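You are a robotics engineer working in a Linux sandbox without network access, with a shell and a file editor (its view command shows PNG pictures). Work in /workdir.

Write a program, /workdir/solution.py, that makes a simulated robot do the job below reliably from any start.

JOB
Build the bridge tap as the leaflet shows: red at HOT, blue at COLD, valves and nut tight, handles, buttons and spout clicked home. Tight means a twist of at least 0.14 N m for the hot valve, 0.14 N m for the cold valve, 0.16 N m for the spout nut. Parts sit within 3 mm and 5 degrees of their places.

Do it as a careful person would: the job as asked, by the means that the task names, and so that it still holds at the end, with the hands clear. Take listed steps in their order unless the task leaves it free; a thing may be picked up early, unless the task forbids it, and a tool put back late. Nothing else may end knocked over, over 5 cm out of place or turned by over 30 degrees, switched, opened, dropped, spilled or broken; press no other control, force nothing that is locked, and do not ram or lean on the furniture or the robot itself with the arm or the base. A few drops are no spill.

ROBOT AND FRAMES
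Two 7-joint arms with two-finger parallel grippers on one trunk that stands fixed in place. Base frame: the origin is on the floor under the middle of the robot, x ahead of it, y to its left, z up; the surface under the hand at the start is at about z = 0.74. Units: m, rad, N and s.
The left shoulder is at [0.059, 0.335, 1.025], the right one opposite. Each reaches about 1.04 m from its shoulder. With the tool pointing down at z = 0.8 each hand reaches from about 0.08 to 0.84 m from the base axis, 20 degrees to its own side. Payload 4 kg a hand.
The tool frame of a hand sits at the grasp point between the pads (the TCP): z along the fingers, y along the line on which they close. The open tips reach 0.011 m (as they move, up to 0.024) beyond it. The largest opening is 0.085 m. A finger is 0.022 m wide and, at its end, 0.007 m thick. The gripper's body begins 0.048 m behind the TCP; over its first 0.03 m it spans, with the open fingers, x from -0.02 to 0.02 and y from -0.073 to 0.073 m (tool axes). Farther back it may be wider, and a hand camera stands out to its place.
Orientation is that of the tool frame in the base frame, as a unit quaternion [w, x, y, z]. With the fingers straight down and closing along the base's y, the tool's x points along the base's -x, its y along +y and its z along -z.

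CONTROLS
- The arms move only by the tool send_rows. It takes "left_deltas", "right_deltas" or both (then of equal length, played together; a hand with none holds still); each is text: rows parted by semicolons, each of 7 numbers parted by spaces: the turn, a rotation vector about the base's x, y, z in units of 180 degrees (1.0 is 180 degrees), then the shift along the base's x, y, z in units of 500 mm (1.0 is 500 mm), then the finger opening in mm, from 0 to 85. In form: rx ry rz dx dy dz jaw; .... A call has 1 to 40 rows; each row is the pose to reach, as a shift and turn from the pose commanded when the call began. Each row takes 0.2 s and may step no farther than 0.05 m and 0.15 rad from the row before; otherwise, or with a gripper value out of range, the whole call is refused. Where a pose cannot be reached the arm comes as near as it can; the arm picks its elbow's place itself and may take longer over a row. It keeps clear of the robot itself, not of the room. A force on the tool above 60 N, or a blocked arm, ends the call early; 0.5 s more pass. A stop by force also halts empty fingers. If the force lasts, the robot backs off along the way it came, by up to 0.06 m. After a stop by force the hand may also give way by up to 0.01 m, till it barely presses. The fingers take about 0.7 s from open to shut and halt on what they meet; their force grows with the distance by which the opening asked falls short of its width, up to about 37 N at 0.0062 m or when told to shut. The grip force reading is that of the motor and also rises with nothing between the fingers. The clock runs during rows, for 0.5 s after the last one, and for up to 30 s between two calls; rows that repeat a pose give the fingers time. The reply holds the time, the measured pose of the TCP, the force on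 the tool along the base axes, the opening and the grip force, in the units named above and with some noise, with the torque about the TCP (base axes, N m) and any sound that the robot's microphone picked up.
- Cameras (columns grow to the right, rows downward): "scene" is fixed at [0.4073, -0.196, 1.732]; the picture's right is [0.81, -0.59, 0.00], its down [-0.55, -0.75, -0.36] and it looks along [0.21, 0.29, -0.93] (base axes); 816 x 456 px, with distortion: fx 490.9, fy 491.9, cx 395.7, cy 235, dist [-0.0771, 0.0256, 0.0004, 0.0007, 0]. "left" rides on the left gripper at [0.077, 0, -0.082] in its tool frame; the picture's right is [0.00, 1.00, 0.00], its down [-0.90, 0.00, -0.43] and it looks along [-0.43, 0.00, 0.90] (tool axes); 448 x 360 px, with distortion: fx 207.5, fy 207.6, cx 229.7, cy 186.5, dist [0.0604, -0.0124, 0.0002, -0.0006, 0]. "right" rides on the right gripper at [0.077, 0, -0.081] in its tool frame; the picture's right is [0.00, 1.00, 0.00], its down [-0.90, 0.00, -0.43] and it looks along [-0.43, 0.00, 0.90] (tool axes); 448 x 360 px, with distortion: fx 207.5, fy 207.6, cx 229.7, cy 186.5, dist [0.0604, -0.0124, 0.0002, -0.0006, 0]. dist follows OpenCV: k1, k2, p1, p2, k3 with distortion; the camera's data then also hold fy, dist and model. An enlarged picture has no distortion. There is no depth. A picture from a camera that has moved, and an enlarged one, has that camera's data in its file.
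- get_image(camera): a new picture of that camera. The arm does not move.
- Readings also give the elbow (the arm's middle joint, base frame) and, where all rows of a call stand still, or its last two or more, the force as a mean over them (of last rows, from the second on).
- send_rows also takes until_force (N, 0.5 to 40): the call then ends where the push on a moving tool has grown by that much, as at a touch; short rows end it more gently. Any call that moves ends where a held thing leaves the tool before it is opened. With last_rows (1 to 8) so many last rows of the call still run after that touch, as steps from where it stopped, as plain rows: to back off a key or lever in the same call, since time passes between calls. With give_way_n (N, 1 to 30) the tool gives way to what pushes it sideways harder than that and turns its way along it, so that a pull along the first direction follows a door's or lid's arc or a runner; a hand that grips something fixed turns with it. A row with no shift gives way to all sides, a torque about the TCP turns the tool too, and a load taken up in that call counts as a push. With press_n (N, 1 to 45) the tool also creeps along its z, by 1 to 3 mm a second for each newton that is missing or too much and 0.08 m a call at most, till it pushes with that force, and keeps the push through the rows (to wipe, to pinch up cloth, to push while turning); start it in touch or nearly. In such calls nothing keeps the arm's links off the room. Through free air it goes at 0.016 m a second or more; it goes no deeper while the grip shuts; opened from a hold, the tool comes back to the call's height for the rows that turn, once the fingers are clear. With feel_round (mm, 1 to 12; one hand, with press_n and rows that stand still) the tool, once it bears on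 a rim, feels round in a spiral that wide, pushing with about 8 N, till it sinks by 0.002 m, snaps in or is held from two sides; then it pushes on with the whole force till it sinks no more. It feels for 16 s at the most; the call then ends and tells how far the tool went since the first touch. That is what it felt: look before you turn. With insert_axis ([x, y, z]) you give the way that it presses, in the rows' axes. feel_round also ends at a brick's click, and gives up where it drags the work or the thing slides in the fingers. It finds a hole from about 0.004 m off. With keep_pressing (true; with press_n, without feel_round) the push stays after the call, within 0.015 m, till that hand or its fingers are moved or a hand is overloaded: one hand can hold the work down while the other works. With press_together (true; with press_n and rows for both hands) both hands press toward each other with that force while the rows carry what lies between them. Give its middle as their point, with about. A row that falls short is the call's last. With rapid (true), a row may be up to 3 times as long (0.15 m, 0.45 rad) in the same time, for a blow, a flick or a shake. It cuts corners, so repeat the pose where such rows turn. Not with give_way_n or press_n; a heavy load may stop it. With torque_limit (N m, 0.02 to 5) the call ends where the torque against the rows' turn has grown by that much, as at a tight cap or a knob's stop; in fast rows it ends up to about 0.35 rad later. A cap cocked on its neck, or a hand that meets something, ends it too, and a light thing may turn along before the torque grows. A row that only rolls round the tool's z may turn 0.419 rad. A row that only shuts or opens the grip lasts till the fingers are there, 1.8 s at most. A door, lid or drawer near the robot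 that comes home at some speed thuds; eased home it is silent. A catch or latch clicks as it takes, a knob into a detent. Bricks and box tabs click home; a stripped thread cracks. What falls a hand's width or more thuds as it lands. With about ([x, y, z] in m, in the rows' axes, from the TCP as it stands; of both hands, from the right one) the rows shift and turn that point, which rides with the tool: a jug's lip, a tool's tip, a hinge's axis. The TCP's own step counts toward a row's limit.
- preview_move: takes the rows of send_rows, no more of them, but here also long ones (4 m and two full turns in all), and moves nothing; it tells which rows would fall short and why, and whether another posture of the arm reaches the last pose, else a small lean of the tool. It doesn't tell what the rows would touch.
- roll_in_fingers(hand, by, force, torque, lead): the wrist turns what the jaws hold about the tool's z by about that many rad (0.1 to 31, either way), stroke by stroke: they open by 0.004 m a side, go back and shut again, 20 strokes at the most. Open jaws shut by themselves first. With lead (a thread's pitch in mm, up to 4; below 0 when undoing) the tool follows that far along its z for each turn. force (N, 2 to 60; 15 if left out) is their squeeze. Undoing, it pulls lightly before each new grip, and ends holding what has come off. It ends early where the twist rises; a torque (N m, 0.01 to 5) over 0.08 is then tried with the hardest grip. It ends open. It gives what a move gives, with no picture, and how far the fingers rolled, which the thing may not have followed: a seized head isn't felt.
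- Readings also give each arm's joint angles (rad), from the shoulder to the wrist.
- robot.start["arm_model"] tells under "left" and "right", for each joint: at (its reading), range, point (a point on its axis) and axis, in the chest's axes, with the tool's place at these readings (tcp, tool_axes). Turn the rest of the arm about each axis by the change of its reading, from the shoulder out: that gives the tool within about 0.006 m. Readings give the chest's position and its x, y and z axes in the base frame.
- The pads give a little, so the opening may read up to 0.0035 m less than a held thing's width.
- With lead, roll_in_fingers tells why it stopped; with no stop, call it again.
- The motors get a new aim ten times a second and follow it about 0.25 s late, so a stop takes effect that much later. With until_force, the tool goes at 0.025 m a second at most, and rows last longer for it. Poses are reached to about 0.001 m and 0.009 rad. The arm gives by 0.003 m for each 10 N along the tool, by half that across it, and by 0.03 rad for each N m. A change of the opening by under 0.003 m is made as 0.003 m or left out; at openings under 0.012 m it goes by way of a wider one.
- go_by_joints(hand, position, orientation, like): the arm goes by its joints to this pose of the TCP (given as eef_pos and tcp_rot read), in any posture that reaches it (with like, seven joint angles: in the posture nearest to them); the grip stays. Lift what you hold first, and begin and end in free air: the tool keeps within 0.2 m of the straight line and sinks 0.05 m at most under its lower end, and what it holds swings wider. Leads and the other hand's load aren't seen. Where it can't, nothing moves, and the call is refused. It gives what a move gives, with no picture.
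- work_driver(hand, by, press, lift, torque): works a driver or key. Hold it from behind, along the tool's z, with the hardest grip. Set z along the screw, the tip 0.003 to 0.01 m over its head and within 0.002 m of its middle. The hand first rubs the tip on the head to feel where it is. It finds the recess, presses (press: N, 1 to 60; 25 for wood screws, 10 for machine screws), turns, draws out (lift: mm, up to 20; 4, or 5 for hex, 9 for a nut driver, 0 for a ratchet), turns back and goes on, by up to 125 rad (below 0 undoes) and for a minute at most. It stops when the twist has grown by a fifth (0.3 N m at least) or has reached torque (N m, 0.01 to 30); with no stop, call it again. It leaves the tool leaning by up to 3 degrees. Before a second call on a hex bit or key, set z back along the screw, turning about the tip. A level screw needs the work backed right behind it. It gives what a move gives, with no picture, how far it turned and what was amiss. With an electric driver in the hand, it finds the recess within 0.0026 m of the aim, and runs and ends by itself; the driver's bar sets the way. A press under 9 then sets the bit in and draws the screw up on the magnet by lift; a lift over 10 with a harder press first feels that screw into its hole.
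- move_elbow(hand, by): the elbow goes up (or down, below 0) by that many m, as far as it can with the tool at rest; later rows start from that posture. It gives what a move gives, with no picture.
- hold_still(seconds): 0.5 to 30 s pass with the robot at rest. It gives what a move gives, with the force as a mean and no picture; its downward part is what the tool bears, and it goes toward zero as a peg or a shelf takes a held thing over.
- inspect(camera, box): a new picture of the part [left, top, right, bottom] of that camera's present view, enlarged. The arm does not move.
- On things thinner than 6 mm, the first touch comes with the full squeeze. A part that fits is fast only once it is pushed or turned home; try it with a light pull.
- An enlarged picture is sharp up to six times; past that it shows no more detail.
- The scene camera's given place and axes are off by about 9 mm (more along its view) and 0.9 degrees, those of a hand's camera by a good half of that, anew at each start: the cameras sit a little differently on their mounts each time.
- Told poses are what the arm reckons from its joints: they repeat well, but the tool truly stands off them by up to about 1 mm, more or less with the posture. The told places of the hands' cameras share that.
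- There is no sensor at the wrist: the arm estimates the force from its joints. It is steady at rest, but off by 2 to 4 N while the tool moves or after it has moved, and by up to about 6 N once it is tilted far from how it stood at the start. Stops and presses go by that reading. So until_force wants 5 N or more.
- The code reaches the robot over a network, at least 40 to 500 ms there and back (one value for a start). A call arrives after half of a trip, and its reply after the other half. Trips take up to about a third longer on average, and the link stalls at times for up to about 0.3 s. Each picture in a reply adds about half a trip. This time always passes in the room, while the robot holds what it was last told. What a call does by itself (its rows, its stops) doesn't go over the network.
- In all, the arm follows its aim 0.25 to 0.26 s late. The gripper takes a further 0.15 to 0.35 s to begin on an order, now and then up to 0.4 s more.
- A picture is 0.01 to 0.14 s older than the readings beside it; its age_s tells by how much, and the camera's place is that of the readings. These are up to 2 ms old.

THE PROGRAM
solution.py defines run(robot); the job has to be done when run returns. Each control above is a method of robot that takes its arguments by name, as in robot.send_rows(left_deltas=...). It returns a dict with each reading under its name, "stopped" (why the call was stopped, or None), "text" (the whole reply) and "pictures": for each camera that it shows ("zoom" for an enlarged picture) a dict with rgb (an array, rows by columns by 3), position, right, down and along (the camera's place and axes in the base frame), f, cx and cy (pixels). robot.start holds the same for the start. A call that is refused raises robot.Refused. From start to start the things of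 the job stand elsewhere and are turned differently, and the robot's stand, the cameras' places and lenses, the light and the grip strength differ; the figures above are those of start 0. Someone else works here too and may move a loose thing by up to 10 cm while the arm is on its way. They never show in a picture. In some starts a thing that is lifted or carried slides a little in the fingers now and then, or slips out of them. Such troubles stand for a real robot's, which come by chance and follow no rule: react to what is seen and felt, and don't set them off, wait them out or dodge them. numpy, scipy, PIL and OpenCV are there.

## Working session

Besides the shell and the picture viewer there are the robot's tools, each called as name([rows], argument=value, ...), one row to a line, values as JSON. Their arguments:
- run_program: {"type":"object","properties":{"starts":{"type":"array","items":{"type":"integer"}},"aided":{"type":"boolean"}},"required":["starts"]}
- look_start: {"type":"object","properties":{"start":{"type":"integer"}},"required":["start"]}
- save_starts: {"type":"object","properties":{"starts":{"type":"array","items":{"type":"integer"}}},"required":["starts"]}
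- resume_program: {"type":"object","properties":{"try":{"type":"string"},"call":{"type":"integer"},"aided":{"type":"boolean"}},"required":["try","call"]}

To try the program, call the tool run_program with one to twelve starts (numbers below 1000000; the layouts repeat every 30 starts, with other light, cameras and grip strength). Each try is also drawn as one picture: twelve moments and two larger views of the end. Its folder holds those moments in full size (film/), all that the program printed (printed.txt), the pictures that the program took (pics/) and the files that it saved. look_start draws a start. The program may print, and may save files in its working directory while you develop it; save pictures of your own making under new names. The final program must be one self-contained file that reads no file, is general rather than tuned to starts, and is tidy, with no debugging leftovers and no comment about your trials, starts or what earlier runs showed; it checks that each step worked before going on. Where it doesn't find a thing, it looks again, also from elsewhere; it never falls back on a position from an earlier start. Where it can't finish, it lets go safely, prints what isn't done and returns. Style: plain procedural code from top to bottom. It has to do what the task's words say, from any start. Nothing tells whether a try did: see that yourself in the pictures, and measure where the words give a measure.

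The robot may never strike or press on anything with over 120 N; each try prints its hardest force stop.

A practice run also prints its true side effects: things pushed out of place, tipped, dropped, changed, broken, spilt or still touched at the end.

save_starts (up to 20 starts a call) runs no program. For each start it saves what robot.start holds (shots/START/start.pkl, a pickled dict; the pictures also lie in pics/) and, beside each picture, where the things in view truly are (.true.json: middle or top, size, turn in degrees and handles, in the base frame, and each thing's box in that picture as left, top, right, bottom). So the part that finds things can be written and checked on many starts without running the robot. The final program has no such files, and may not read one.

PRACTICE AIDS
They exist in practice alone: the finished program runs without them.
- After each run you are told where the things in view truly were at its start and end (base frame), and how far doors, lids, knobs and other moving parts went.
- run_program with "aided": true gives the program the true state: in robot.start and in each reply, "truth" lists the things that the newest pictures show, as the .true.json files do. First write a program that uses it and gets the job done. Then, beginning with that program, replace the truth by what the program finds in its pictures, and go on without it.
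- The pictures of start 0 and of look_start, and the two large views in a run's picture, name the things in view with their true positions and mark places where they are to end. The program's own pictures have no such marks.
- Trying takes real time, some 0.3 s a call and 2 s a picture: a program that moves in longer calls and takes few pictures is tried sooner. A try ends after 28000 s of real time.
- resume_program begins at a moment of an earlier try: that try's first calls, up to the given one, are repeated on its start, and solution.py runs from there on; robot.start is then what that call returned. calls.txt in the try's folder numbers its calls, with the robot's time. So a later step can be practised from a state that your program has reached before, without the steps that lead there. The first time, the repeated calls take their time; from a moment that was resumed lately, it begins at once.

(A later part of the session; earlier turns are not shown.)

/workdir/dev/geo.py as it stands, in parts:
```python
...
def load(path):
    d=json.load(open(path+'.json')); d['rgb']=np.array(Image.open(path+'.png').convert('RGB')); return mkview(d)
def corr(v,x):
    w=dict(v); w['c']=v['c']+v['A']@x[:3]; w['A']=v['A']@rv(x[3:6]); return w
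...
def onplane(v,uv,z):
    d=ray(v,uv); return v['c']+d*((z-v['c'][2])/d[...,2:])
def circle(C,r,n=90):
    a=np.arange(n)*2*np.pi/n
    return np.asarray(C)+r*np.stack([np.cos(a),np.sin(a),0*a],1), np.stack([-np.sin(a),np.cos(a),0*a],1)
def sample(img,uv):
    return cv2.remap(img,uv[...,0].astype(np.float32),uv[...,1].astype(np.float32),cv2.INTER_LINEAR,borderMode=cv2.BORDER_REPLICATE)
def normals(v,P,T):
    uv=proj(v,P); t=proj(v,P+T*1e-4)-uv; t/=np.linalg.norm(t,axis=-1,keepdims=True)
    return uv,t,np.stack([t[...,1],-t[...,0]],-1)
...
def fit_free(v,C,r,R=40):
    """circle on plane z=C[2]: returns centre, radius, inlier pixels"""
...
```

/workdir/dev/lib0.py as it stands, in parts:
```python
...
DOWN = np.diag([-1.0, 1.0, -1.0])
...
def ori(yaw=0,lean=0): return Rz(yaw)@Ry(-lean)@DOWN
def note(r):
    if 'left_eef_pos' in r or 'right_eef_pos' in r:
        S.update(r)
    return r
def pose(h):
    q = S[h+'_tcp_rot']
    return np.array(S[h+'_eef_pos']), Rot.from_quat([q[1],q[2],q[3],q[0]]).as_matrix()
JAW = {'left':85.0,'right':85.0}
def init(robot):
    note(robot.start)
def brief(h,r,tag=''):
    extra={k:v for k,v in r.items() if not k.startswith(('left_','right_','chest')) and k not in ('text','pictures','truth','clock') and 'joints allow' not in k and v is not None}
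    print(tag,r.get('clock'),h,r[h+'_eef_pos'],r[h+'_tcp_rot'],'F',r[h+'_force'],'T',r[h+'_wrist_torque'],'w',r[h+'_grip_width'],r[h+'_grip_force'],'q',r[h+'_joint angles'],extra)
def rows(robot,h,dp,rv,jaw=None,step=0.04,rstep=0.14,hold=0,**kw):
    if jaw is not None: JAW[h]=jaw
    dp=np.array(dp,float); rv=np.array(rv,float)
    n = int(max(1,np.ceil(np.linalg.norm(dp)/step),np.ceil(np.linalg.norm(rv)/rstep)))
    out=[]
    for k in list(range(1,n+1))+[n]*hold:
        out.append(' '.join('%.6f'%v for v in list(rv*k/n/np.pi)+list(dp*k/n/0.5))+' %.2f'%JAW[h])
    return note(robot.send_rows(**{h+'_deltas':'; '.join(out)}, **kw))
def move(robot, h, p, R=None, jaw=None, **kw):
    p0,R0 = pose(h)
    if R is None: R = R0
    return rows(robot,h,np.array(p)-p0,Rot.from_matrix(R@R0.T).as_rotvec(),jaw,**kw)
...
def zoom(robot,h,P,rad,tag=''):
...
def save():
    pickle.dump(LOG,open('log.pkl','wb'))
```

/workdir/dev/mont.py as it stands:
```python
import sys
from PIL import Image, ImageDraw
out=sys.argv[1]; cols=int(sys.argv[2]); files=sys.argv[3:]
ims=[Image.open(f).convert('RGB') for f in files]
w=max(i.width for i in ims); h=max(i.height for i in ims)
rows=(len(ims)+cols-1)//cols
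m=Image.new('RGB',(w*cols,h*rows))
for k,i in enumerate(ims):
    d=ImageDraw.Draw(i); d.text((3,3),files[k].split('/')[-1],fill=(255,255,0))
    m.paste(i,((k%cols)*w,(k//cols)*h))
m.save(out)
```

```bash
cd /workdir; cat > dev/cal2.py <<'EOF'
import sys; sys.path.insert(0,'dev')
from geo import *
np.set_printoptions(suppress=True,linewidth=150)
obs=pickle.load(open('/tmp/obs.pkl','rb'))
for h in obs:
  s=1 if h=='left' else -1
  for sel in (lambda i:True, lambda i:i%18 not in (11,12,13), lambda i:i%18 in (0,1,3,9,10)):
    O=[o for o in obs[h] if sel(o[0])]
    def res(x,per=False):
        out=[]
        for i,j,v,e in O:
            w=corr(v,x[:6]); C=x[6+3*j:9+3*j]; r=x[12+j]
            w['f']=w['f']*(1+x[14])
            q=onplane(w,e,C[2])
            d=np.linalg.norm(q[:,:2]-C[:2],axis=1)-r
            if per:
                u=(q[:,:2]-C[:2])/r; sol=np.linalg.lstsq(np.c_[u,np.ones(len(u))],d,rcond=None)[0]; print('   ',i,j,(sol*1e3).round(2))
            out.append(d*1e3/np.sqrt(len(d))/0.1)
        out.append(x[:3]/0.004); out.append(x[3:6]/0.006); out.append(x[14:]/0.01)
        return np.concatenate(out)
    x0=np.r_[np.zeros(6),0.665,0,0.834,0.665,0.075*s,0.812,0.015,0.021,0]
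    r=least_squares(res,x0,x_scale=1e-3)
    sd=np.sqrt(np.diag(np.linalg.inv(r.jac.T@r.jac)))
    print(h,(r.x*1e3).round(2)); print('  sd',(sd*1e3).round(2))
    if len(O)>26: res(r.x,True)
EOF
python3 dev/cal2.py
```

```text
left [ -1.39   2.98  -2.6    4.5    6.32   0.07 666.27  -0.45 834.92 666.44  74.63 813.59  15.    21.02   6.53]
  sd [0.19 0.17 0.6  0.73 0.86 0.74 0.06 0.06 0.11 0.05 0.05 0.11 0.03 0.03 3.06]
    0 0 [ 0.14  0.11 -0.05]
    0 1 [ 0.2  -0.09 -0.03]
    1 0 [-0.25  0.4  -0.04]
    1 1 [-0.18  0.45  0.01]
    2 0 [-0.25  0.03 -0.04]
    2 1 [-0.28 -0.01 -0.04]
    3 0 [-0.12  0.25 -0.02]
    3 1 [-0.21  0.05 -0.03]
    4 0 [ 0.12  0.18 -0.07]
    4 1 [ 0.07 -0.03 -0.07]
    5 0 [ 0.16  0.16 -0.02]
    5 1 [ 0.11  0.03 -0.06]
    6 0 [ 0.17  0.2  -0.04]
    6 1 [ 0.04  0.03 -0.07]
    7 0 [-0.03  0.09 -0.07]
    7 1 [-0.08 -0.1  -0.08]
    8 0 [-0.02  0.15 -0.02]
    8 1 [0.04 0.18 0.02]
    9 0 [-0.03 -0.13  0.04]
    9 1 [-0.   -0.04  0.04]
    10 0 [-0.04  0.17  0.02]
    10 1 [-0.04  0.26  0.01]
    11 0 [ 0.04 -0.31  0.08]
    11 1 [ 0.05 -0.14  0.04]
    12 0 [-0.31 -0.51 -0.02]
    12 1 [-0.17 -0.31  0.06]
    13 0 [ 0.42 -0.75  0.13]
    13 1 [ 0.46 -0.29  0.17]
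left [ -1.52   2.34   0.13   6.4    6.71  -0.03 666.26  -0.13 832.36 666.4   74.67 811.06  14.93  20.94   7.13]
  sd [0.22 1.55 3.22 0.84 1.   0.8  0.08 0.07 3.58 0.05 0.05 3.58 0.03 0.04 3.31]
left [ -1.65   1.69   1.71   6.67   7.33  -0.19 666.18  -0.15 830.91 666.3   74.71 809.64  14.95  20.97   5.03]
  sd [0.31 1.75 3.59 1.04 1.42 0.9  0.14 0.12 4.02 0.11 0.1  4.04 0.05 0.05 4.47]
right [  0.4   -1.28   2.85  -6.33   2.48   7.19 666.     0.6  834.74 666.2  -74.41 813.76  14.93  20.96   4.06]
  sd [0.24 0.23 0.69 0.88 1.12 0.8  0.09 0.09 0.14 0.09 0.1  0.15 0.03 0.03 3.91]
    18 0 [-0.08  0.01 -0.01]
    18 1 [-0.12  0.08 -0.02]
    19 0 [-0.05  0.02  0.  ]
    19 1 [-0.05  0.04 -0.01]
    20 0 [-0.02 -0.17 -0.03]
    20 1 [-0.01 -0.04 -0.03]
    21 0 [ 0.   -0.19 -0.03]
    21 1 [ 0.03 -0.06 -0.03]
    22 0 [ 0.07 -0.11 -0.02]
    22 1 [ 0.1   0.01 -0.03]
    23 0 [-0.02 -0.1  -0.02]
    23 1 [ 0.01  0.04 -0.03]
    24 0 [ 0.08  0.01 -0.02]
    24 1 [ 0.12  0.14 -0.03]
    25 0 [ 0.06 -0.   -0.01]
    25 1 [ 0.06  0.08 -0.02]
    26 0 [ 0.11 -0.05  0.04]
    26 1 [ 0.04 -0.13  0.02]
    27 0 [ 0.11 -0.05  0.06]
    27 1 [-0.01 -0.25  0.02]
    28 0 [ 0.2  -0.04  0.07]
    28 1 [ 0.08 -0.15  0.03]
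    29 0 [-0.22  0.09 -0.01]
    29 1 [-0.16 -0.02  0.03]
    30 0 [0.05 0.62 0.04]
    30 1 [0.09 0.18 0.08]
    31 0 [-0.32  0.04 -0.05]
    31 1 [-0.15  0.07  0.02]
right [  0.74   0.15  -0.17  -7.22   0.92   7.66 666.05   0.58 838.49 666.13 -74.46 817.67  14.95  20.95   1.34]
  sd [0.29 1.75 3.47 1.02 1.37 0.86 0.11 0.12 3.92 0.12 0.11 3.93 0.04 0.04 4.66]
right [  0.61   0.27  -0.16  -7.09   1.13   7.69 666.16   0.52 838.53 666.24 -74.55 817.62  14.96  20.97   1.6 ]
  sd [0.34 1.81 3.6  1.05 1.54 0.88 0.18 0.18 4.07 0.2  0.17 4.1  0.05 0.05 5.05]
```

```bash
cd /workdir; cat > dev/dims.py <<'EOF'
import sys; sys.path.insert(0,'dev')
from geo import *
np.set_printoptions(suppress=True,linewidth=150)
X={'left':np.array([-1.39,2.98,-2.6,4.5,6.32,0.07])*1e-3,'right':np.array([0.4,-1.28,2.85,-6.33,2.48,7.19])*1e-3}
def prof(n,h,C,ref,zr,rr,S=0.1):
    """for a body of revolution: score of each circle (r,z) about the axis that is fixed by ref circle"""
    v=corr(load(f'runs/005_start5/pics/{n:03d}_zoom'),X[h])
    c,r,e,sd=fit_free(v,[C[0],C[1],ref[1]],ref[0],30)
    print(n,'ref',c.round(4),round(r*1e3,2),len(e))
    gx=cv2.Sobel(v['img'],cv2.CV_32F,1,0,scale=1/8); gy=cv2.Sobel(v['img'],cv2.CV_32F,0,1,scale=1/8)
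    zs=np.arange(zr[0],zr[1],S*1e-3); rs=np.arange(rr[0],rr[1],S*1e-3); M=np.zeros((len(zs),len(rs)))
    for i,z in enumerate(zs):
        for j,r in enumerate(rs):
            uv,t,nn=normals(v,*circle([c[0],c[1],z],r,72)); A,B=sample(gx,uv[None])[0],sample(gy,uv[None])[0]
            gn=np.linalg.norm(A*nn[:,:1]+B*nn[:,1:],axis=-1); gt=np.linalg.norm(A*t[:,:1]+B*t[:,1:],axis=-1)
            M[i,j]=((gn-4*gt).clip(0)/(gn+0.3)).mean()
    from scipy.ndimage import maximum_filter
    pk=np.argwhere((M==maximum_filter(M,9))&(M>0.17))
    print('   ',[(round(rs[j]*1e3,1),round(zs[i]*1e3,1),round(M[i,j],2)) for i,j in sorted(pk,key=lambda p:-M[p[0],p[1]])[:9]].__repr__().replace('np.float64',''))
prof(2,'left',[0.596,0.18],(0.0105,0.793),(0.785,0.816),(0.002,0.013),0.2)
prof(10,'left',[0.661,0.18],(0.0105,0.793),(0.785,0.816),(0.002,0.013),0.2)
prof(7,'left',[0.596,0.27],(0.0145,0.775),(0.748,0.778),(0.003,0.023),0.2)
prof(12,'left',[0.716,0.18],(0.009,0.783),(0.772,0.786),(0.006,0.013),0.2)
prof(14,'left',[0.756,0.27],(0.021,0.759),(0.748,0.762),(0.012,0.023),0.2)
prof(23,'right',[0.571,-0.185],(0.020,0.767),(0.748,0.77),(0.007,0.023),0.2)
prof(25,'right',[0.596,-0.28],(0.0115,0.777),(0.748,0.78),(0.003,0.014),0.2)
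prof(17,'left',[0.666,0.075],(0.021,0.8125),(0.78,0.816),(0.007,0.023),0.2)
prof(19,'left',[0.666,0.0],(0.015,0.8335),(0.80,0.837),(0.007,0.023),0.2)
EOF
python3 dev/dims.py
```

```text
2 ref [0.5956 0.1796 0.793 ] 10.46 143
    [((4.0), (814.2), (0.54)), ((10.4), (792.8), (0.45)), ((11.0), (791.6), (0.44)), ((3.8), (793.2), (0.27)), ((11.6), (795.8), (0.19))]
10 ref [0.6593 0.1803 0.793 ] 10.47 152
    [((10.4), (793.0), (0.44)), ((4.2), (814.4), (0.33)), ((3.0), (815.4), (0.29)), ((10.2), (789.4), (0.19))]
7 ref [0.5994 0.27   0.775 ] 15.21 175
    [((4.8), (775.0), (0.74)), ((15.2), (775.0), (0.54)), ((20.8), (769.6), (0.45)), ((10.2), (772.6), (0.24)), ((20.8), (750.0), (0.23)), ((15.4), (767.0), (0.22)), ((18.0), (768.2), (0.21)), ((6.2), (770.8), (0.19)), ((9.6), (764.2), (0.17))]
12 ref [0.7184 0.1785 0.783 ] 9.16 168
    [((9.0), (783.0), (0.46)), ((11.2), (781.0), (0.37)), ((10.0), (772.2), (0.17))]
14 ref [0.758  0.2702 0.759 ] 21.3 177
    [((21.2), (759.0), (0.73)), ((15.6), (758.0), (0.71)), ((15.0), (752.6), (0.35)), ((18.8), (761.2), (0.33)), ((18.0), (755.8), (0.31)), ((12.4), (754.8), (0.28)), ((21.4), (751.0), (0.25))]
23 ref [ 0.5726 -0.1843  0.767 ] 20.69 180
    [((20.6), (767.0), (0.69)), ((11.4), (767.0), (0.48)), ((9.2), (765.8), (0.46)), ((15.6), (769.2), (0.29)), ((13.6), (763.6), (0.26)), ((10.8), (762.4), (0.21)), ((16.6), (765.0), (0.19)), ((13.8), (769.8), (0.17))]
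25 ref [ 0.5992 -0.2799  0.777 ] 12.22 179
    [((12.0), (777.0), (0.65)), ((6.6), (777.0), (0.53)), ((5.2), (776.2), (0.45)), ((11.6), (768.6), (0.32)), ((9.2), (778.2), (0.3)), ((7.4), (775.0), (0.3)), ((9.6), (775.8), (0.24)), ((12.2), (765.8), (0.2)), ((5.0), (779.6), (0.18))]
17 ref [0.6699 0.0752 0.8125] 21.5 173
    [((9.8), (811.6), (0.48)), ((12.0), (812.6), (0.46)), ((21.4), (812.6), (0.43)), ((14.0), (809.8), (0.26)), ((16.4), (814.2), (0.25)), ((16.8), (810.8), (0.23)), ((21.8), (787.4), (0.23)), ((20.2), (786.6), (0.2)), ((22.6), (788.8), (0.2))]
19 ref [0.6729 0.0008 0.8335] 15.5 174
    [((15.6), (833.6), (0.56)), ((10.8), (833.6), (0.49)), ((7.8), (832.8), (0.47)), ((9.0), (832.8), (0.47)), ((13.0), (834.2), (0.44)), ((21.6), (815.8), (0.27)), ((7.0), (835.6), (0.26)), ((21.6), (810.0), (0.25)), ((20.2), (832.4), (0.22))]
```

```bash
cd /workdir; cat dev/lib0.py > solution.py; cat >> solution.py <<'EOF'
def fine(robot,h,p,R,jaw=None):
    r=move(robot,h,p,R,jaw)
    r=move(robot,h,p,R,jaw)
    return r
def run(robot):
    init(robot); h='left'
    move(robot,'right',[0.40,-0.40,1.05],DOWN)
    r=fine(robot,h,[0.661,0.1796,0.86],DOWN,40); brief(h,r)
    r=fine(robot,h,[0.661,0.1796,0.802],DOWN); brief(h,r)
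    r=rows(robot,h,[0,0,0],[0,0,0],0); brief(h,r,'grip')
    r=rows(robot,h,[0,0,0.085],[0,0,0],step=0.02); brief(h,r,'lift')
    p,R=pose(h); zoom(robot,h,p+R@[0,0,0.015],0.035)
    r=fine(robot,h,[0.6664,0.0747,0.885],DOWN); brief(h,r)
    p,R=pose(h); zoom(robot,h,p+R@[0,0,0.045],0.045)
    r=fine(robot,h,[0.6664,0.0747,0.866],DOWN); brief(h,r)
    r=rows(robot,h,[0,0,-0.035],[0,0,0],step=0.003,until_force=6); brief(h,r,'down'); print(r['text'])
    p,R=pose(h); zoom(robot,h,p+R@[0,0,0.015],0.035)
    r=robot.hold_still(seconds=0.5); brief(h,r)
    r=note(robot.roll_in_fingers(hand=h,by=6.0,force=15,torque=0.2,lead=1.5)); brief(h,r,'roll'); print(r['text'])
    p,R=pose(h); zoom(robot,h,p+R@[0,0,0.015],0.035)
    save()
EOF
```

```text
(no output)
```

run_program(starts=[5], aided=true)

```text
start 5: the program ran to its end; ended at 54 s after 18 calls; force stops 0; side effects: none; picture: runs/007_start5/film.png
truly, at the start (base frame, m): valve shroud middle [0.595, 0.27, 0.763], turned -90.0 degrees; valve shroud middle [0.675, 0.27, 0.763], turned -90.0 degrees; bearing ring middle [0.755, 0.27, 0.755], turned -90.0 degrees; hot valve middle [0.66, 0.18, 0.783], turned -90.0 degrees; hot handle middle [0.595, -0.28, 0.764], turned -90.0 degrees; hot button middle [0.765, 0.18, 0.775], turned -90.0 degrees; cold valve middle [0.595, 0.18, 0.783], turned -90.0 degrees; cold handle middle [0.695, -0.28, 0.764], turned -70.0 degrees; cold button middle [0.715, 0.18, 0.775], turned -90.0 degrees; spout nut middle [0.57, -0.185, 0.759], turned -90.0 degrees; swivel spout middle [0.82, -0.074, 0.828], turned 180.0 degrees; tap body middle [0.665, 0.0, 0.792], turned -90.0 degrees; tap board middle [0.685, 0.0, 0.761], turned -90.0 degrees
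truly, at the end (base frame, m): valve shroud middle [0.595, 0.27, 0.763], turned -90.0 degrees; valve shroud middle [0.675, 0.27, 0.763], turned -90.0 degrees; bearing ring middle [0.755, 0.27, 0.755], turned -90.0 degrees; hot valve middle [0.665, 0.075, 0.829], turned -74.0 degrees; hot handle middle [0.595, -0.28, 0.764], turned -90.0 degrees; hot button middle [0.765, 0.18, 0.775], turned -90.0 degrees; cold valve middle [0.595, 0.18, 0.783], turned -90.0 degrees; cold handle middle [0.695, -0.28, 0.764], turned -70.0 degrees; cold button middle [0.715, 0.18, 0.775], turned -90.0 degrees; spout nut middle [0.57, -0.185, 0.759], turned -90.0 degrees; swivel spout middle [0.82, -0.074, 0.828], turned -180.0 degrees; tap body middle [0.665, 0.0, 0.792], turned -90.0 degrees; tap board middle [0.685, 0.0, 0.761], turned -90.0 degrees; tap leaflet middle [0.975, 0.0, 0.873], turned -90.0 degrees
"stopped in row 5 (left hand): the force on the tool changed by as much as was asked; the commanded pose now lies on the row's line, as far along as the tool got", 'stopped in row 5 (left hand)': "the force on the tool changed by as much as was asked; the commanded pose now lies on the row's line, as far along as the tool got"}
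clock: 20.2
left_eef_pos: [0.6661, 0.0743, 0.8582]
left_tcp_rot: [0.001, 0.0, 1.0, 0.002]
left_force: [0.8, 0.6, 0.0]
left_wrist_torque: [-0.11, 0.06, 0.06]
left_grip_width: 0.0269
left_grip_force: 41.5
left_joint angles: [0.129, 1.145, -0.906, 0.815, 0.812, 1.443, 2.396]
left_elbow: [0.4389, 0.2891, 1.2031]
right_eef_pos: [0.4004, -0.3999, 1.0501]
right_tcp_rot: [0.0, 0.0, 1.0, 0.0]
right_force: [-0.5, 0.3, 0.3]
right_wrist_torque: [-0.04, 0.06, 0.01]
right_grip_width: 0.0852
right_grip_force: 0.0
right_joint angles: [-1.147, 0.274, -1.182, 1.709, 0.26, 1.335, 3.056]
right_elbow: [0.0958, -0.4319, 1.431]
left joints allow a turn about the tool's z of: [0.698, -5.934]
chest position: [-0.0001, -0.0001, 1.0248]
chest axes: [[1.0, 0.0, 0.0], [0.0, 1.0, 0.0], [0.0, 0.0, 1.0]]
stopped in row 5 (left hand): the force on the tool changed by as much as was asked; the commanded pose now lies on the row's line, as far along as the tool got
 21.9 left [0.6662, 0.0743, 0.8586] [0.001, 0.0, 1.0, 0.002] F [0.5, 0.7, 0.2] T [-0.12, 0.07, 0.06] w 0.0269 41.6 q [0.129, 1.145, -0.906, 0.815, 0.812, 1.445, 2.398] {}
roll 53.7 left [0.6654, 0.0748, 0.8586] [0.0, -0.143, 0.99, -0.002] F [-0.8, -0.6, -0.3] T [0.04, -0.15, 0.17] w 0.0405 0.0 q [0.199, 1.066, -0.597, 0.833, 0.525, 1.354, 2.218] {'fingers rolled': 6.004, 'strokes': 3}
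clock: 53.7
left_eef_pos: [0.6654, 0.0748, 0.8586]
left_tcp_rot: [0.0, -0.143, 0.99, -0.002]
left_force: [-0.8, -0.6, -0.3]
left_mean force: [-0.86, -0.53, -0.24]
left_wrist_torque: [0.04, -0.15, 0.17]
left_grip_width: 0.0405
left_grip_force: 0.0
left_joint angles: [0.199, 1.066, -0.597, 0.833, 0.525, 1.354, 2.218]
left_elbow: [0.4211, 0.2639, 1.2309]
right_eef_pos: [0.4004, -0.3999, 1.0501]
right_tcp_rot: [0.0, 0.0, 1.0, 0.0]
right_force: [-1.2, -0.5, 0.9]
right_mean force: [-1.18, -0.47, 0.87]
right_wrist_torque: [0.1, -0.07, -0.02]
right_grip_width: 0.0852
right_grip_force: 0.1
right_joint angles: [-1.145, 0.274, -1.182, 1.709, 0.26, 1.335, 3.058]
right_elbow: [0.0958, -0.4319, 1.431]
chest position: [-0.0001, -0.0001, 1.0248]
chest axes: [[1.0, 0.0, 0.0], [0.0, 1.0, 0.0], [0.0, 0.0, 1.0]]
fingers rolled: 6.004
strokes: 3
```

```bash
cd /workdir; cut -c1-300 runs/007_start5/printed.txt | head -8; python3 dev/mont.py pics/a.png 4 runs/007_start5/pics/*_zoom.png; cat runs/007_start5/calls.txt | tr '\n' ';'
```

```text
 6.2 left [0.6606, 0.1788, 0.8602] [0.001, 0.001, 1.0, 0.001] F [0.7, 1.1, 1.5] T [-0.25, -0.17, 0.03] w 0.0405 0.1 q [-0.103, 1.066, -0.918, 1.042, 0.794, 1.354, 2.466] {}
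 8.4 left [0.6611, 0.1803, 0.802] [-0.002, 0.001, 1.0, -0.003] F [-0.5, 0.6, 1.2] T [-0.18, -0.11, 0.17] w 0.0405 0.1 q [-0.117, 1.145, -0.911, 1.094, 0.848, 1.257, 2.435] {}
grip 10.0 left [0.661, 0.1802, 0.8021] [-0.002, 0.001, 1.0, -0.003] F [-0.2, 0.4, 1.3] T [-0.22, -0.09, 0.17] w 0.0269 41.9 q [-0.117, 1.145, -0.911, 1.094, 0.848, 1.257, 2.435] {}
lift 11.8 left [0.661, 0.1803, 0.8862] [-0.002, 0.001, 1.0, -0.003] F [-0.5, 0.5, 0.4] T [-0.22, -0.09, 0.01] w 0.0269 42.3 q [-0.105, 1.045, -0.942, 1.0, 0.78, 1.412, 2.489] {}
 16.0 left [0.6665, 0.0737, 0.885] [0.002, 0.0, 1.0, 0.002] F [-1.0, -1.0, 0.3] T [-0.02, -0.09, 0.06] w 0.0269 41.7 q [0.145, 1.114, -0.89, 0.773, 0.778, 1.491, 2.421] {}
 18.4 left [0.6662, 0.0748, 0.8653] [0.002, 0.001, 1.0, 0.002] F [0.7, 0.5, -0.2] T [-0.18, 0.13, 0.17] w 0.0269 42.0 q [0.129, 1.138, -0.911, 0.808, 0.81, 1.457, 2.4] {}
down 20.2 left [0.6661, 0.0743, 0.8582] [0.001, 0.0, 1.0, 0.002] F [0.8, 0.6, 0.0] T [-0.11, 0.06, 0.06] w 0.0269 41.5 q [0.129, 1.145, -0.906, 0.815, 0.812, 1.443, 2.396] {'stopped': "stopped in row 5 (left hand): the force on the tool changed by as much as was asked; the commanded pose now lies on
clock: 20.2
1 2.5 s send_rows;2 5.3 s send_rows;3 6.2 s send_rows;4 7.4 s send_rows;5 8.4 s send_rows;6 10.0 s send_rows;7 11.8 s send_rows;8 12.1 s inspect;9 14.3 s send_rows;10 16.0 s send_rows;11 16.3 s inspect;12 17.4 s send_rows;13 18.4 s send_rows;14 20.2 s send_rows;15 20.4 s inspect;16 21.9 s hold_still;17 53.7 s roll_in_fingers;18 54.0 s inspect;
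```

View /workdir/pics/a.png

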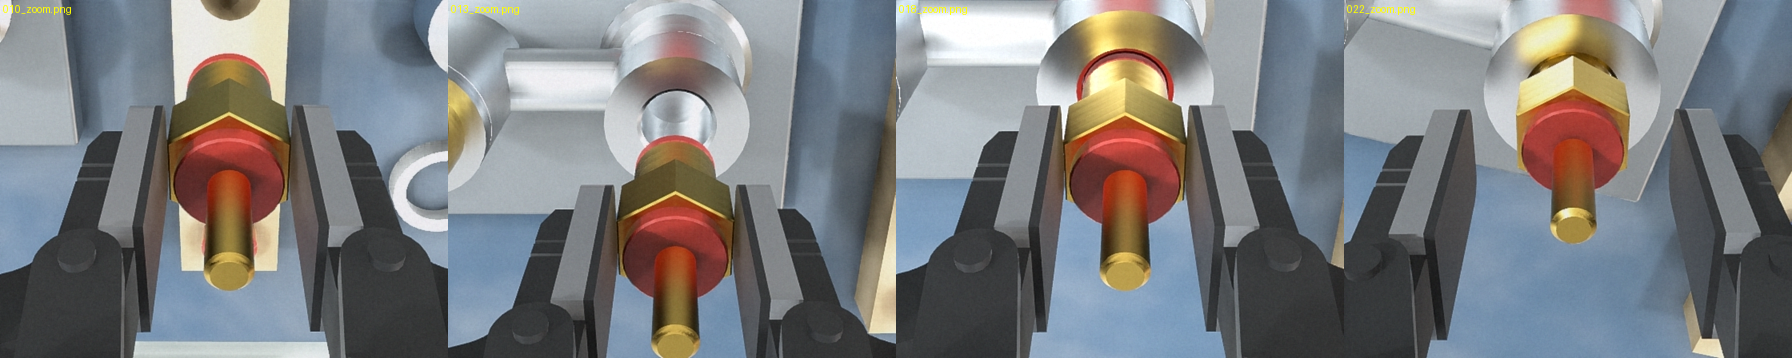

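View /workdir/runs/007_start5/film.png

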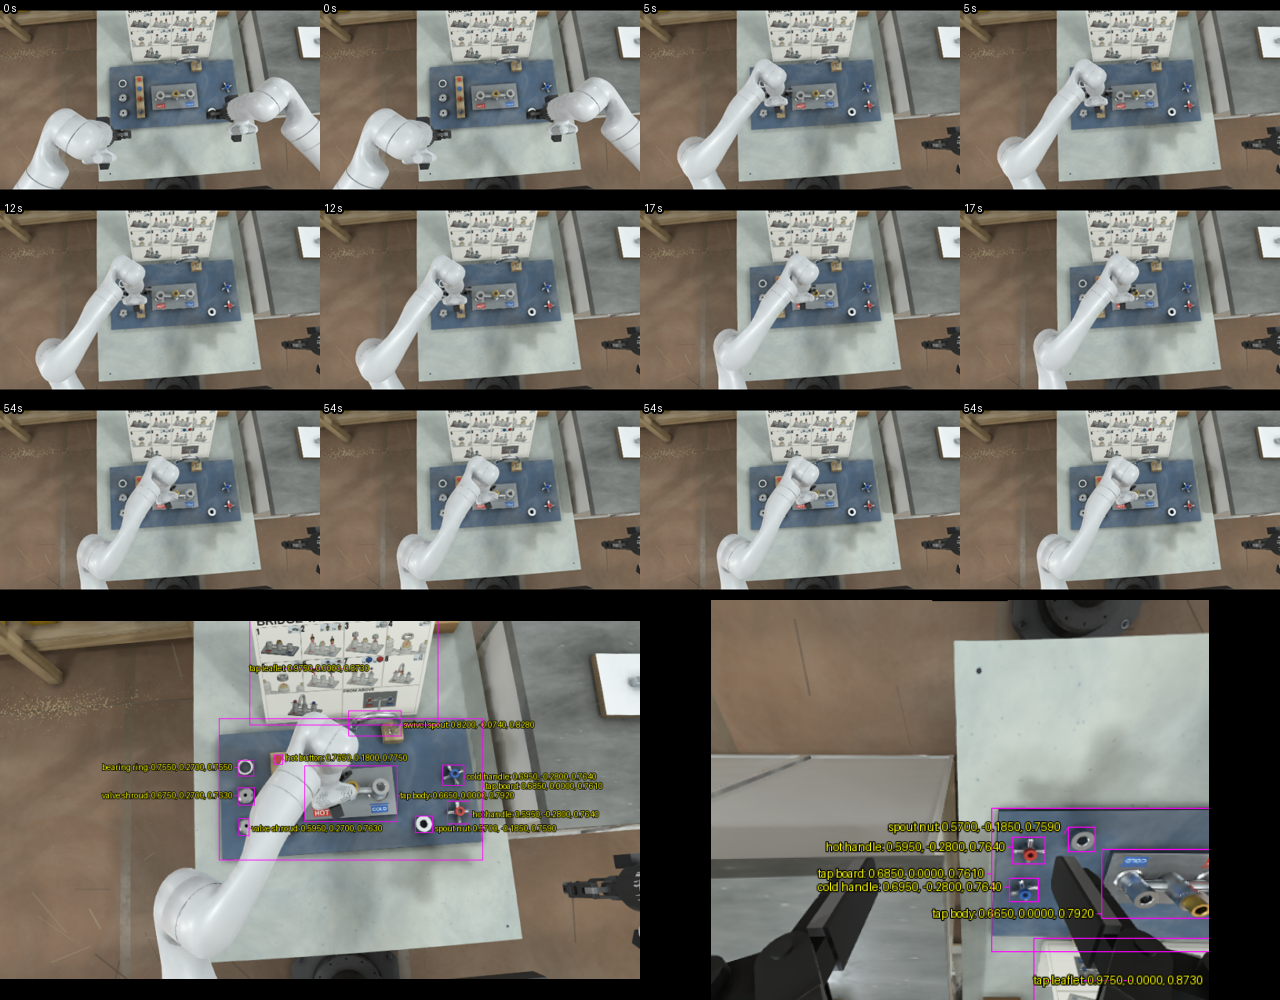

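```bash
cd /workdir; cat dev/lib0.py > solution.py; cat >> solution.py <<'EOF'
def valve(r):
    return [(t['centre'],t['yaw'],t['tilt']) for t in r['truth'] if t['name']=='hot valve']
def run(robot):
    init(robot); h='left'; JAW[h]=0
    r=rows(robot,h,[0,0,0],[0,0,0],hold=12,press_n=6); brief(h,r,'press'); print(valve(r))
    r=rows(robot,h,[0,0,0],[0,0,0],hold=8,press_n=6); brief(h,r,'press'); print(valve(r))
    for k in range(7):
        r=rows(robot,h,[0,0,0],[0,0,0],36); 
        p,R=pose(h)
        yaw=np.arctan2(-R[1,0],-R[0,0])
        r=rows(robot,h,[0.6664-p[0],0.0747-p[1],0],[0,0,4.2-yaw],rstep=0.4); brief(h,r,'back')
        r=move(robot,h,[0.6664,0.0747,p[2]],ori(4.2))
        r=rows(robot,h,[0,0,0],[0,0,0],0); brief(h,r,'grip'); print(valve(r))
        r=rows(robot,h,[0,0,0],[0,0,-4.2],rstep=0.3,press_n=6,torque_limit=0.25); brief(h,r,'turn'); print(valve(r))
        if r['stopped']:
            r=note(robot.hold_still(seconds=0.5)); brief(h,r,'hold')
            break
    p,R=pose(h); zoom(robot,h,p+R@[0,0,0.015],0.035)
EOF
```

```text
(no output)
```

resume_program(try="007_start5", call=16, aided=true)

```text
start 5: the program ran to its end; ended at 135 s after 34 calls; force stops 0; side effects: mt hot valve is still touched; picture: runs/008_start5/film.png
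truly, at the start (base frame, m): valve shroud middle [0.595, 0.27, 0.763], turned -90.0 degrees; valve shroud middle [0.675, 0.27, 0.763], turned -90.0 degrees; bearing ring middle [0.755, 0.27, 0.755], turned -90.0 degrees; hot valve middle [0.66, 0.18, 0.783], turned -90.0 degrees; hot handle middle [0.595, -0.28, 0.764], turned -90.0 degrees; hot button middle [0.765, 0.18, 0.775], turned -90.0 degrees; cold valve middle [0.595, 0.18, 0.783], turned -90.0 degrees; cold handle middle [0.695, -0.28, 0.764], turned -70.0 degrees; cold button middle [0.715, 0.18, 0.775], turned -90.0 degrees; spout nut middle [0.57, -0.185, 0.759], turned -90.0 degrees; swivel spout middle [0.82, -0.074, 0.828], turned 180.0 degrees; tap body middle [0.665, 0.0, 0.792], turned -90.0 degrees; tap board middle [0.685, 0.0, 0.761], turned -90.0 degrees
truly, at the end (base frame, m): valve shroud middle [0.595, 0.27, 0.763], turned -90.0 degrees; valve shroud middle [0.675, 0.27, 0.763], turned -90.0 degrees; bearing ring middle [0.755, 0.27, 0.755], turned -90.0 degrees; hot valve middle [0.666, 0.074, 0.823], turned -79.0 degrees; hot handle middle [0.595, -0.28, 0.764], turned -90.0 degrees; hot button middle [0.765, 0.18, 0.775], turned -90.0 degrees; cold valve middle [0.595, 0.18, 0.783], turned -90.0 degrees; cold handle middle [0.695, -0.28, 0.764], turned -70.0 degrees; cold button middle [0.715, 0.18, 0.775], turned -90.0 degrees; spout nut middle [0.57, -0.185, 0.759], turned -90.0 degrees; swivel spout middle [0.82, -0.074, 0.828], turned -180.0 degrees; tap body middle [0.666, -0.001, 0.792], turned -90.0 degrees; tap board middle [0.685, 0.0, 0.761], turned -90.0 degrees; tap leaflet middle [0.975, 0.0, 0.873], turned -90.0 degrees
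.666, 0.075, 0.828], 149.0, 0)]
turn 83.4 left [0.666, 0.0746, 0.8466] [0.002, 0.004, 1.0, -0.001] F [-3.0, 1.7, 6.5] T [-0.06, 0.07, 0.09] w 0.0269 42.1 q [0.394, 1.009, -0.007, 0.86, 0.005, 1.267, 2.749] {}
[([0.666, 0.075, 0.827], -92.0, 0)]
back 90.1 left [0.6666, 0.0749, 0.8432] [0.001, 0.863, 0.505, 0.0] F [0.8, 0.6, 0.6] T [-0.1, 0.06, 0.18] w 0.0355 0.1 q [0.723, 1.147, 1.012, 0.883, -0.894, 1.457, -1.061] {}
grip 92.7 left [0.6663, 0.0749, 0.8466] [0.001, 0.863, 0.505, -0.001] F [-2.0, 1.1, 0.5] T [0.04, 0.06, 0.1] w 0.0269 42.2 q [0.721, 1.143, 1.011, 0.876, -0.89, 1.466, -1.066] {}
[([0.666, 0.075, 0.827], -92.0, 0)]
turn 99.8 left [0.6671, 0.0749, 0.8455] [0.001, -0.002, 1.0, -0.001] F [-4.0, 1.5, 5.9] T [-0.06, -0.22, -0.05] w 0.0269 42.2 q [0.433, 1.012, 0.105, 0.857, -0.093, 1.272, 2.787] {}
[([0.666, 0.075, 0.825], 28.0, 0)]
back 106.3 left [0.6666, 0.0742, 0.8421] [0.0, 0.864, 0.504, 0.001] F [-0.1, -0.5, 0.5] T [0.16, -0.22, 0.18] w 0.0367 0.0 q [0.747, 1.18, 1.115, 0.885, -0.983, 1.496, -1.033] {}
grip 108.8 left [0.6662, 0.0745, 0.8453] [0.0, 0.862, 0.506, 0.001] F [-0.6, -0.1, 0.3] T [-0.03, -0.14, 0.1] w 0.0269 41.5 q [0.745, 1.175, 1.114, 0.881, -0.977, 1.501, -1.04] {}
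[([0.666, 0.075, 0.825], 28.0, 0)]
turn 115.9 left [0.6671, 0.0747, 0.8444] [0.002, 0.0, 1.0, -0.003] F [0.8, -0.6, 4.6] T [0.02, -0.21, 0.09] w 0.0269 41.6 q [0.473, 1.014, 0.213, 0.867, -0.192, 1.271, 2.84] {}
[([0.666, 0.075, 0.824], 147.0, 0)]
back 122.8 left [0.6653, 0.0751, 0.8402] [0.001, 0.862, 0.507, -0.002] F [-1.5, 0.6, 0.7] T [-0.19, -0.47, 0.0] w 0.0367 0.1 q [0.744, 1.173, 1.096, 0.895, -0.972, 1.485, -1.035] {}
grip 125.3 left [0.6665, 0.0748, 0.8442] [-0.003, 0.865, 0.502, 0.001] F [0.3, -0.8, -0.4] T [0.01, -0.07, 0.05] w 0.0269 41.8 q [0.742, 1.173, 1.096, 0.876, -0.962, 1.496, -1.038] {}
[([0.666, 0.075, 0.824], 147.0, 0)]
turn 133.1 left [0.6667, 0.0748, 0.8433] [0.0, -0.128, 0.992, -0.002] F [-1.3, 1.8, 0.2] T [-0.26, -0.21, 0.02] w 0.0269 41.8 q [0.483, 1.018, 0.244, 0.866, -0.22, 1.276, 2.597] {'stopped': 'stopped in row 15 (left hand): the torque grew by the amount asked; the commanded pose is now the measured one', 'stopped in row 15 (left hand)': 'the torque grew by the amount asked; the commanded pose is now the measured one'}
[([0.666, 0.074, 0.823], -79.0, 0)]
hold 134.4 left [0.6667, 0.0748, 0.8433] [0.0, -0.128, 0.992, -0.003] F [-1.4, 1.6, 0.1] T [-0.24, -0.22, 0.03] w 0.0269 42.0 q [0.483, 1.018, 0.244, 0.866, -0.222, 1.276, 2.597] {}
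```

```bash
cd /workdir; d=$(ls -d runs/* | tail -1); echo $d; cut -c1-420 $d/printed.txt
```

```text
runs/008_start5
press 25.2 left [0.6659, 0.0749, 0.8495] [0.001, 0.0, 1.0, 0.001] F [-4.5, 1.9, 6.6] T [-0.08, 0.09, 0.18] w 0.0269 41.4 q [0.126, 1.154, -0.901, 0.829, 0.813, 1.426, 2.393] {}
[([0.665, 0.075, 0.83], -90.0, 0)]
press 27.8 left [0.6659, 0.0748, 0.8495] [0.001, 0.0, 1.0, 0.001] F [-4.5, 2.0, 6.5] T [-0.1, 0.1, 0.17] w 0.0269 41.4 q [0.126, 1.154, -0.901, 0.829, 0.813, 1.426, 2.393] {}
[([0.665, 0.075, 0.83], -90.0, 0)]
back 34.1 left [0.6671, 0.0745, 0.8454] [0.002, 0.862, 0.507, -0.001] F [-0.8, 0.0, 1.4] T [-0.09, -0.24, 0.07] w 0.0355 0.0 q [0.709, 1.129, 0.96, 0.88, -0.848, 1.442, -1.082] {}
grip 36.6 left [0.6658, 0.0757, 0.8495] [-0.001, 0.864, 0.503, -0.001] F [-1.9, 2.5, 0.7] T [-0.29, 0.12, 0.06] w 0.0269 41.8 q [0.709, 1.126, 0.958, 0.871, -0.838, 1.454, -1.08] {}
[([0.665, 0.075, 0.83], -90.0, 0)]
turn 45.4 left [0.6655, 0.0751, 0.8486] [0.001, 0.002, 1.0, 0.0] F [-2.8, 2.0, 6.5] T [0.0, 0.34, 0.06] w 0.0269 41.5 q [0.412, 1.009, 0.042, 0.855, -0.037, 1.278, 2.766] {}
[([0.665, 0.075, 0.829], 30.0, 0)]
back 52.0 left [0.6673, 0.0742, 0.8448] [-0.002, 0.862, 0.507, 0.001] F [-0.6, 0.1, 0.0] T [-0.11, -0.06, 0.2] w 0.0355 0.0 q [0.709, 1.133, 0.955, 0.869, -0.836, 1.443, -1.093] {}
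grip 54.3 left [0.6662, 0.0755, 0.8493] [0.001, 0.865, 0.502, -0.001] F [-2.6, 1.1, 0.0] T [0.04, -0.1, 0.02] w 0.0269 41.5 q [0.705, 1.122, 0.949, 0.874, -0.834, 1.449, -1.075] {}
[([0.665, 0.075, 0.829], 30.0, 0)]
turn 63.0 left [0.6658, 0.075, 0.8481] [0.002, 0.003, 1.0, 0.0] F [-4.9, 1.3, 4.9] T [-0.03, -0.13, 0.11] w 0.0269 41.7 q [0.41, 1.007, 0.035, 0.86, -0.03, 1.271, 2.765] {}
[([0.666, 0.075, 0.828], 149.0, 0)]
back 69.6 left [0.6669, 0.0747, 0.8448] [0.001, 0.862, 0.508, 0.0] F [-0.3, 0.1, 1.0] T [0.01, -0.12, 0.07] w 0.0355 0.0 q [0.702, 1.121, 0.916, 0.878, -0.806, 1.426, -1.1] {}
grip 72.2 left [0.6663, 0.0753, 0.8476] [-0.001, 0.865, 0.502, 0.0] F [-2.1, 0.6, 0.7] T [-0.09, -0.1, 0.04] w 0.0269 41.5 q [0.698, 1.117, 0.915, 0.873, -0.801, 1.433, -1.091] {}
[([0.666, 0.075, 0.828], 149.0, 0)]
turn 83.4 left [0.666, 0.0746, 0.8466] [0.002, 0.004, 1.0, -0.001] F [-3.0, 1.7, 6.5] T [-0.06, 0.07, 0.09] w 0.0269 42.1 q [0.394, 1.009, -0.007, 0.86, 0.005, 1.267, 2.749] {}
[([0.666, 0.075, 0.827], -92.0, 0)]
back 90.1 left [0.6666, 0.0749, 0.8432] [0.001, 0.863, 0.505, 0.0] F [0.8, 0.6, 0.6] T [-0.1, 0.06, 0.18] w 0.0355 0.1 q [0.723, 1.147, 1.012, 0.883, -0.894, 1.457, -1.061] {}
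grip 92.7 left [0.6663, 0.0749, 0.8466] [0.001, 0.863, 0.505, -0.001] F [-2.0, 1.1, 0.5] T [0.04, 0.06, 0.1] w 0.0269 42.2 q [0.721, 1.143, 1.011, 0.876, -0.89, 1.466, -1.066] {}
[([0.666, 0.075, 0.827], -92.0, 0)]
turn 99.8 left [0.6671, 0.0749, 0.8455] [0.001, -0.002, 1.0, -0.001] F [-4.0, 1.5, 5.9] T [-0.06, -0.22, -0.05] w 0.0269 42.2 q [0.433, 1.012, 0.105, 0.857, -0.093, 1.272, 2.787] {}
[([0.666, 0.075, 0.825], 28.0, 0)]
back 106.3 left [0.6666, 0.0742, 0.8421] [0.0, 0.864, 0.504, 0.001] F [-0.1, -0.5, 0.5] T [0.16, -0.22, 0.18] w 0.0367 0.0 q [0.747, 1.18, 1.115, 0.885, -0.983, 1.496, -1.033] {}
grip 108.8 left [0.6662, 0.0745, 0.8453] [0.0, 0.862, 0.506, 0.001] F [-0.6, -0.1, 0.3] T [-0.03, -0.14, 0.1] w 0.0269 41.5 q [0.745, 1.175, 1.114, 0.881, -0.977, 1.501, -1.04] {}
[([0.666, 0.075, 0.825], 28.0, 0)]
turn 115.9 left [0.6671, 0.0747, 0.8444] [0.002, 0.0, 1.0, -0.003] F [0.8, -0.6, 4.6] T [0.02, -0.21, 0.09] w 0.0269 41.6 q [0.473, 1.014, 0.213, 0.867, -0.192, 1.271, 2.84] {}
[([0.666, 0.075, 0.824], 147.0, 0)]
back 122.8 left [0.6653, 0.0751, 0.8402] [0.001, 0.862, 0.507, -0.002] F [-1.5, 0.6, 0.7] T [-0.19, -0.47, 0.0] w 0.0367 0.1 q [0.744, 1.173, 1.096, 0.895, -0.972, 1.485, -1.035] {}
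grip 125.3 left [0.6665, 0.0748, 0.8442] [-0.003, 0.865, 0.502, 0.001] F [0.3, -0.8, -0.4] T [0.01, -0.07, 0.05] w 0.0269 41.8 q [0.742, 1.173, 1.096, 0.876, -0.962, 1.496, -1.038] {}
[([0.666, 0.075, 0.824], 147.0, 0)]
turn 133.1 left [0.6667, 0.0748, 0.8433] [0.0, -0.128, 0.992, -0.002] F [-1.3, 1.8, 0.2] T [-0.26, -0.21, 0.02] w 0.0269 41.8 q [0.483, 1.018, 0.244, 0.866, -0.22, 1.276, 2.597] {'stopped': 'stopped in row 15 (left hand): the torque grew by the amount asked; the commanded pose is now the measured one', 'stopped in row 15 (left hand)': 'the torque grew by the amount asked; the commanded pose is now the measured one'}
[([0.666, 0.074, 0.823], -79.0, 0)]
hold 134.4 left [0.6667, 0.0748, 0.8433] [0.0, -0.128, 0.992, -0.003] F [-1.4, 1.6, 0.1] T [-0.24, -0.22, 0.03] w 0.0269 42.0 q [0.483, 1.018, 0.244, 0.866, -0.222, 1.276, 2.597] {}
```

```bash
cd /workdir; cat runs/008_start5/calls.txt | tail -12| tr '\n' ';'; cat dev/lib0.py > solution.py; cat >> solution.py <<'EOF'
def valve(r):
    return [(t['centre'],t['yaw'],t['tilt']) for t in r['truth'] if t['name'] in ('hot valve','tap body')]
def yawof(h):
    p,R=pose(h); return np.arctan2(-R[1,0],-R[0,0])
def run(robot):
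    init(robot); h='left'; JAW[h]=0
    r=rows(robot,h,[0,0,0],[0,0,0],34); brief(h,r,'open')
    r=rows(robot,h,[0,0,0],[0,0,1.5],rstep=0.4); brief(h,r,'back')
    r=rows(robot,h,[0,0,0],[0,0,-0.2],rstep=0.4); brief(h,r,'fwd')
    r=rows(robot,h,[0,0,0],[0,0,0],0); brief(h,r,'grip'); print(valve(r))
    for k in range(30):
        r=rows(robot,h,[0,0,0],[0,0,-0.025]); print(round(np.degrees(yawof(h)),1),r[h+'_wrist_torque'],r[h+'_force'],valve(r),[ (k,v) for k,v in r.items() if 'sound' in k or 'heard' in k],r['stopped'])
    print(r['text'])
    p,R=pose(h); zoom(robot,h,p+R@[0,0,0.015],0.035)
EOF
```

```text
39 101.6 s send_rows;40 106.3 s send_rows;41 107.3 s send_rows;42 108.8 s send_rows;43 115.9 s send_rows;44 117.9 s send_rows;45 122.8 s send_rows;46 123.7 s send_rows;47 125.3 s send_rows;48 133.1 s send_rows;49 134.4 s hold_still;50 134.7 s inspect;
```

resume_program(try="008_start5", call=49, aided=true)

```text
start 5: the program ran to its end; ended at 171 s after 35 calls; force stops 0; side effects: mt hot valve is still touched; picture: runs/009_start5/film.png
truly, at the start (base frame, m): valve shroud middle [0.595, 0.27, 0.763], turned -90.0 degrees; valve shroud middle [0.675, 0.27, 0.763], turned -90.0 degrees; bearing ring middle [0.755, 0.27, 0.755], turned -90.0 degrees; hot valve middle [0.66, 0.18, 0.783], turned -90.0 degrees; hot handle middle [0.595, -0.28, 0.764], turned -90.0 degrees; hot button middle [0.765, 0.18, 0.775], turned -90.0 degrees; cold valve middle [0.595, 0.18, 0.783], turned -90.0 degrees; cold handle middle [0.695, -0.28, 0.764], turned -70.0 degrees; cold button middle [0.715, 0.18, 0.775], turned -90.0 degrees; spout nut middle [0.57, -0.185, 0.759], turned -90.0 degrees; swivel spout middle [0.82, -0.074,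 0.828], turned 180.0 degrees; tap body middle [0.665, 0.0, 0.792], turned -90.0 degrees; tap board middle [0.685, 0.0, 0.761], turned -90.0 degrees
truly, at the end (base frame, m): valve shroud middle [0.595, 0.27, 0.763], turned -90.0 degrees; valve shroud middle [0.675, 0.27, 0.763], turned -90.0 degrees; bearing ring middle [0.755, 0.27, 0.755], turned -90.0 degrees; hot valve middle [0.666, 0.075, 0.823], turned -90.0 degrees; hot handle middle [0.595, -0.28, 0.764], turned -90.0 degrees; hot button middle [0.765, 0.18, 0.775], turned -90.0 degrees; cold valve middle [0.595, 0.18, 0.783], turned -90.0 degrees; cold handle middle [0.695, -0.28, 0.764], turned -70.0 degrees; cold button middle [0.715, 0.18, 0.775], turned -90.0 degrees; spout nut middle [0.57, -0.185, 0.759], turned -90.0 degrees; swivel spout middle [0.821, -0.074, 0.828], turned 180.0 degrees; tap body middle [0.666, 0.0, 0.792], turned -90.0 degrees; tap board middle [0.685, 0.0, 0.761], turned -90.0 degrees; tap leaflet middle [0.975, 0.0, 0.873], turned -90.0 degrees
.001, 0.792], -90.0, 0)] [] None
66.3 [0.14, -0.11, 0.61] [0.7, -0.4, 0.0] [([0.666, 0.074, 0.823], -90.0, 0), ([0.666, -0.001, 0.792], -90.0, 0)] [] None
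64.7 [-0.12, 0.01, 0.6] [0.9, 0.2, 0.4] [([0.666, 0.074, 0.823], -90.0, 0), ([0.666, -0.001, 0.792], -90.0, 0)] [] None
63.2 [-0.11, -0.04, 0.58] [0.5, -0.1, 0.4] [([0.666, 0.074, 0.823], -90.0, 0), ([0.666, 0.0, 0.792], -90.0, 0)] [] None
61.6 [-0.03, 0.07, 0.62] [0.7, 0.4, -0.1] [([0.666, 0.075, 0.823], -90.0, 0), ([0.666, 0.0, 0.792], -90.0, 0)] [] None
60.4 [-0.05, -0.08, 0.54] [0.4, 0.6, 0.8] [([0.666, 0.075, 0.823], -90.0, 0), ([0.666, 0.0, 0.792], -90.0, 0)] [] None
58.7 [-0.19, -0.13, 0.58] [0.5, 0.8, 0.6] [([0.666, 0.075, 0.823], -90.0, 0), ([0.666, 0.0, 0.792], -90.0, 0)] [] None
57.4 [-0.09, -0.2, 0.4] [0.3, -0.1, -0.6] [([0.666, 0.075, 0.823], -90.0, 0), ([0.666, 0.0, 0.792], -90.0, 0)] [] None
55.5 [-0.15, 0.03, 0.43] [0.8, -0.6, 0.5] [([0.666, 0.075, 0.823], -90.0, 0), ([0.666, 0.0, 0.792], -90.0, 0)] [] None
54.3 [-0.18, -0.21, 0.34] [0.0, 0.4, 0.8] [([0.666, 0.075, 0.823], -90.0, 0), ([0.666, 0.0, 0.792], -90.0, 0)] [] None
52.7 [-0.06, -0.27, 0.41] [-0.3, 0.3, 0.9] [([0.666, 0.075, 0.823], -90.0, 0), ([0.666, 0.0, 0.792], -90.0, 0)] [] None
51.2 [-0.07, -0.16, 0.37] [-0.2, 0.2, 0.8] [([0.666, 0.075, 0.823], -90.0, 0), ([0.666, 0.0, 0.792], -90.0, 0)] [] None
49.9 [-0.14, 0.05, 0.29] [0.6, 0.8, 0.5] [([0.666, 0.075, 0.823], -90.0, 0), ([0.666, 0.0, 0.792], -90.0, 0)] [] None
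48.4 [-0.1, -0.1, 0.3] [-0.1, 0.3, -0.2] [([0.666, 0.075, 0.823], -90.0, 0), ([0.666, 0.0, 0.792], -90.0, 0)] [] None
46.7 [-0.14, -0.31, 0.28] [-0.4, 0.2, -0.4] [([0.666, 0.075, 0.823], -90.0, 0), ([0.666, 0.0, 0.792], -90.0, 0)] [] None
clock: 170.3
left_eef_pos: [0.667, 0.0751, 0.8436]
left_tcp_rot: [0.001, -0.396, 0.918, -0.001]
left_force: [-0.4, 0.2, -0.4]
left_wrist_torque: [-0.14, -0.31, 0.28]
left_grip_width: 0.0264
left_grip_force: 41.7
left_joint angles: [0.628, 1.063, 0.661, 0.881, -0.583, 1.342, 2.204]
left_elbow: [0.363, 0.118, 1.2259]
right_eef_pos: [0.4003, -0.3998, 1.0503]
right_tcp_rot: [0.0, 0.0, 1.0, 0.0]
right_force: [-0.8, 0.0, 0.9]
right_wrist_torque: [-0.05, -0.11, -0.03]
right_grip_width: 0.0852
right_grip_force: 0.1
right_joint angles: [-1.145, 0.274, -1.182, 1.709, 0.26, 1.335, 3.058]
right_elbow: [0.0959, -0.4318, 1.4308]
left joints allow a turn about the tool's z of: [1.222, -5.411]
chest position: [-0.0001, -0.0001, 1.0248]
chest axes: [[1.0, 0.0, 0.0], [0.0, 1.0, 0.0], [0.0, 0.0, 1.0]]
```

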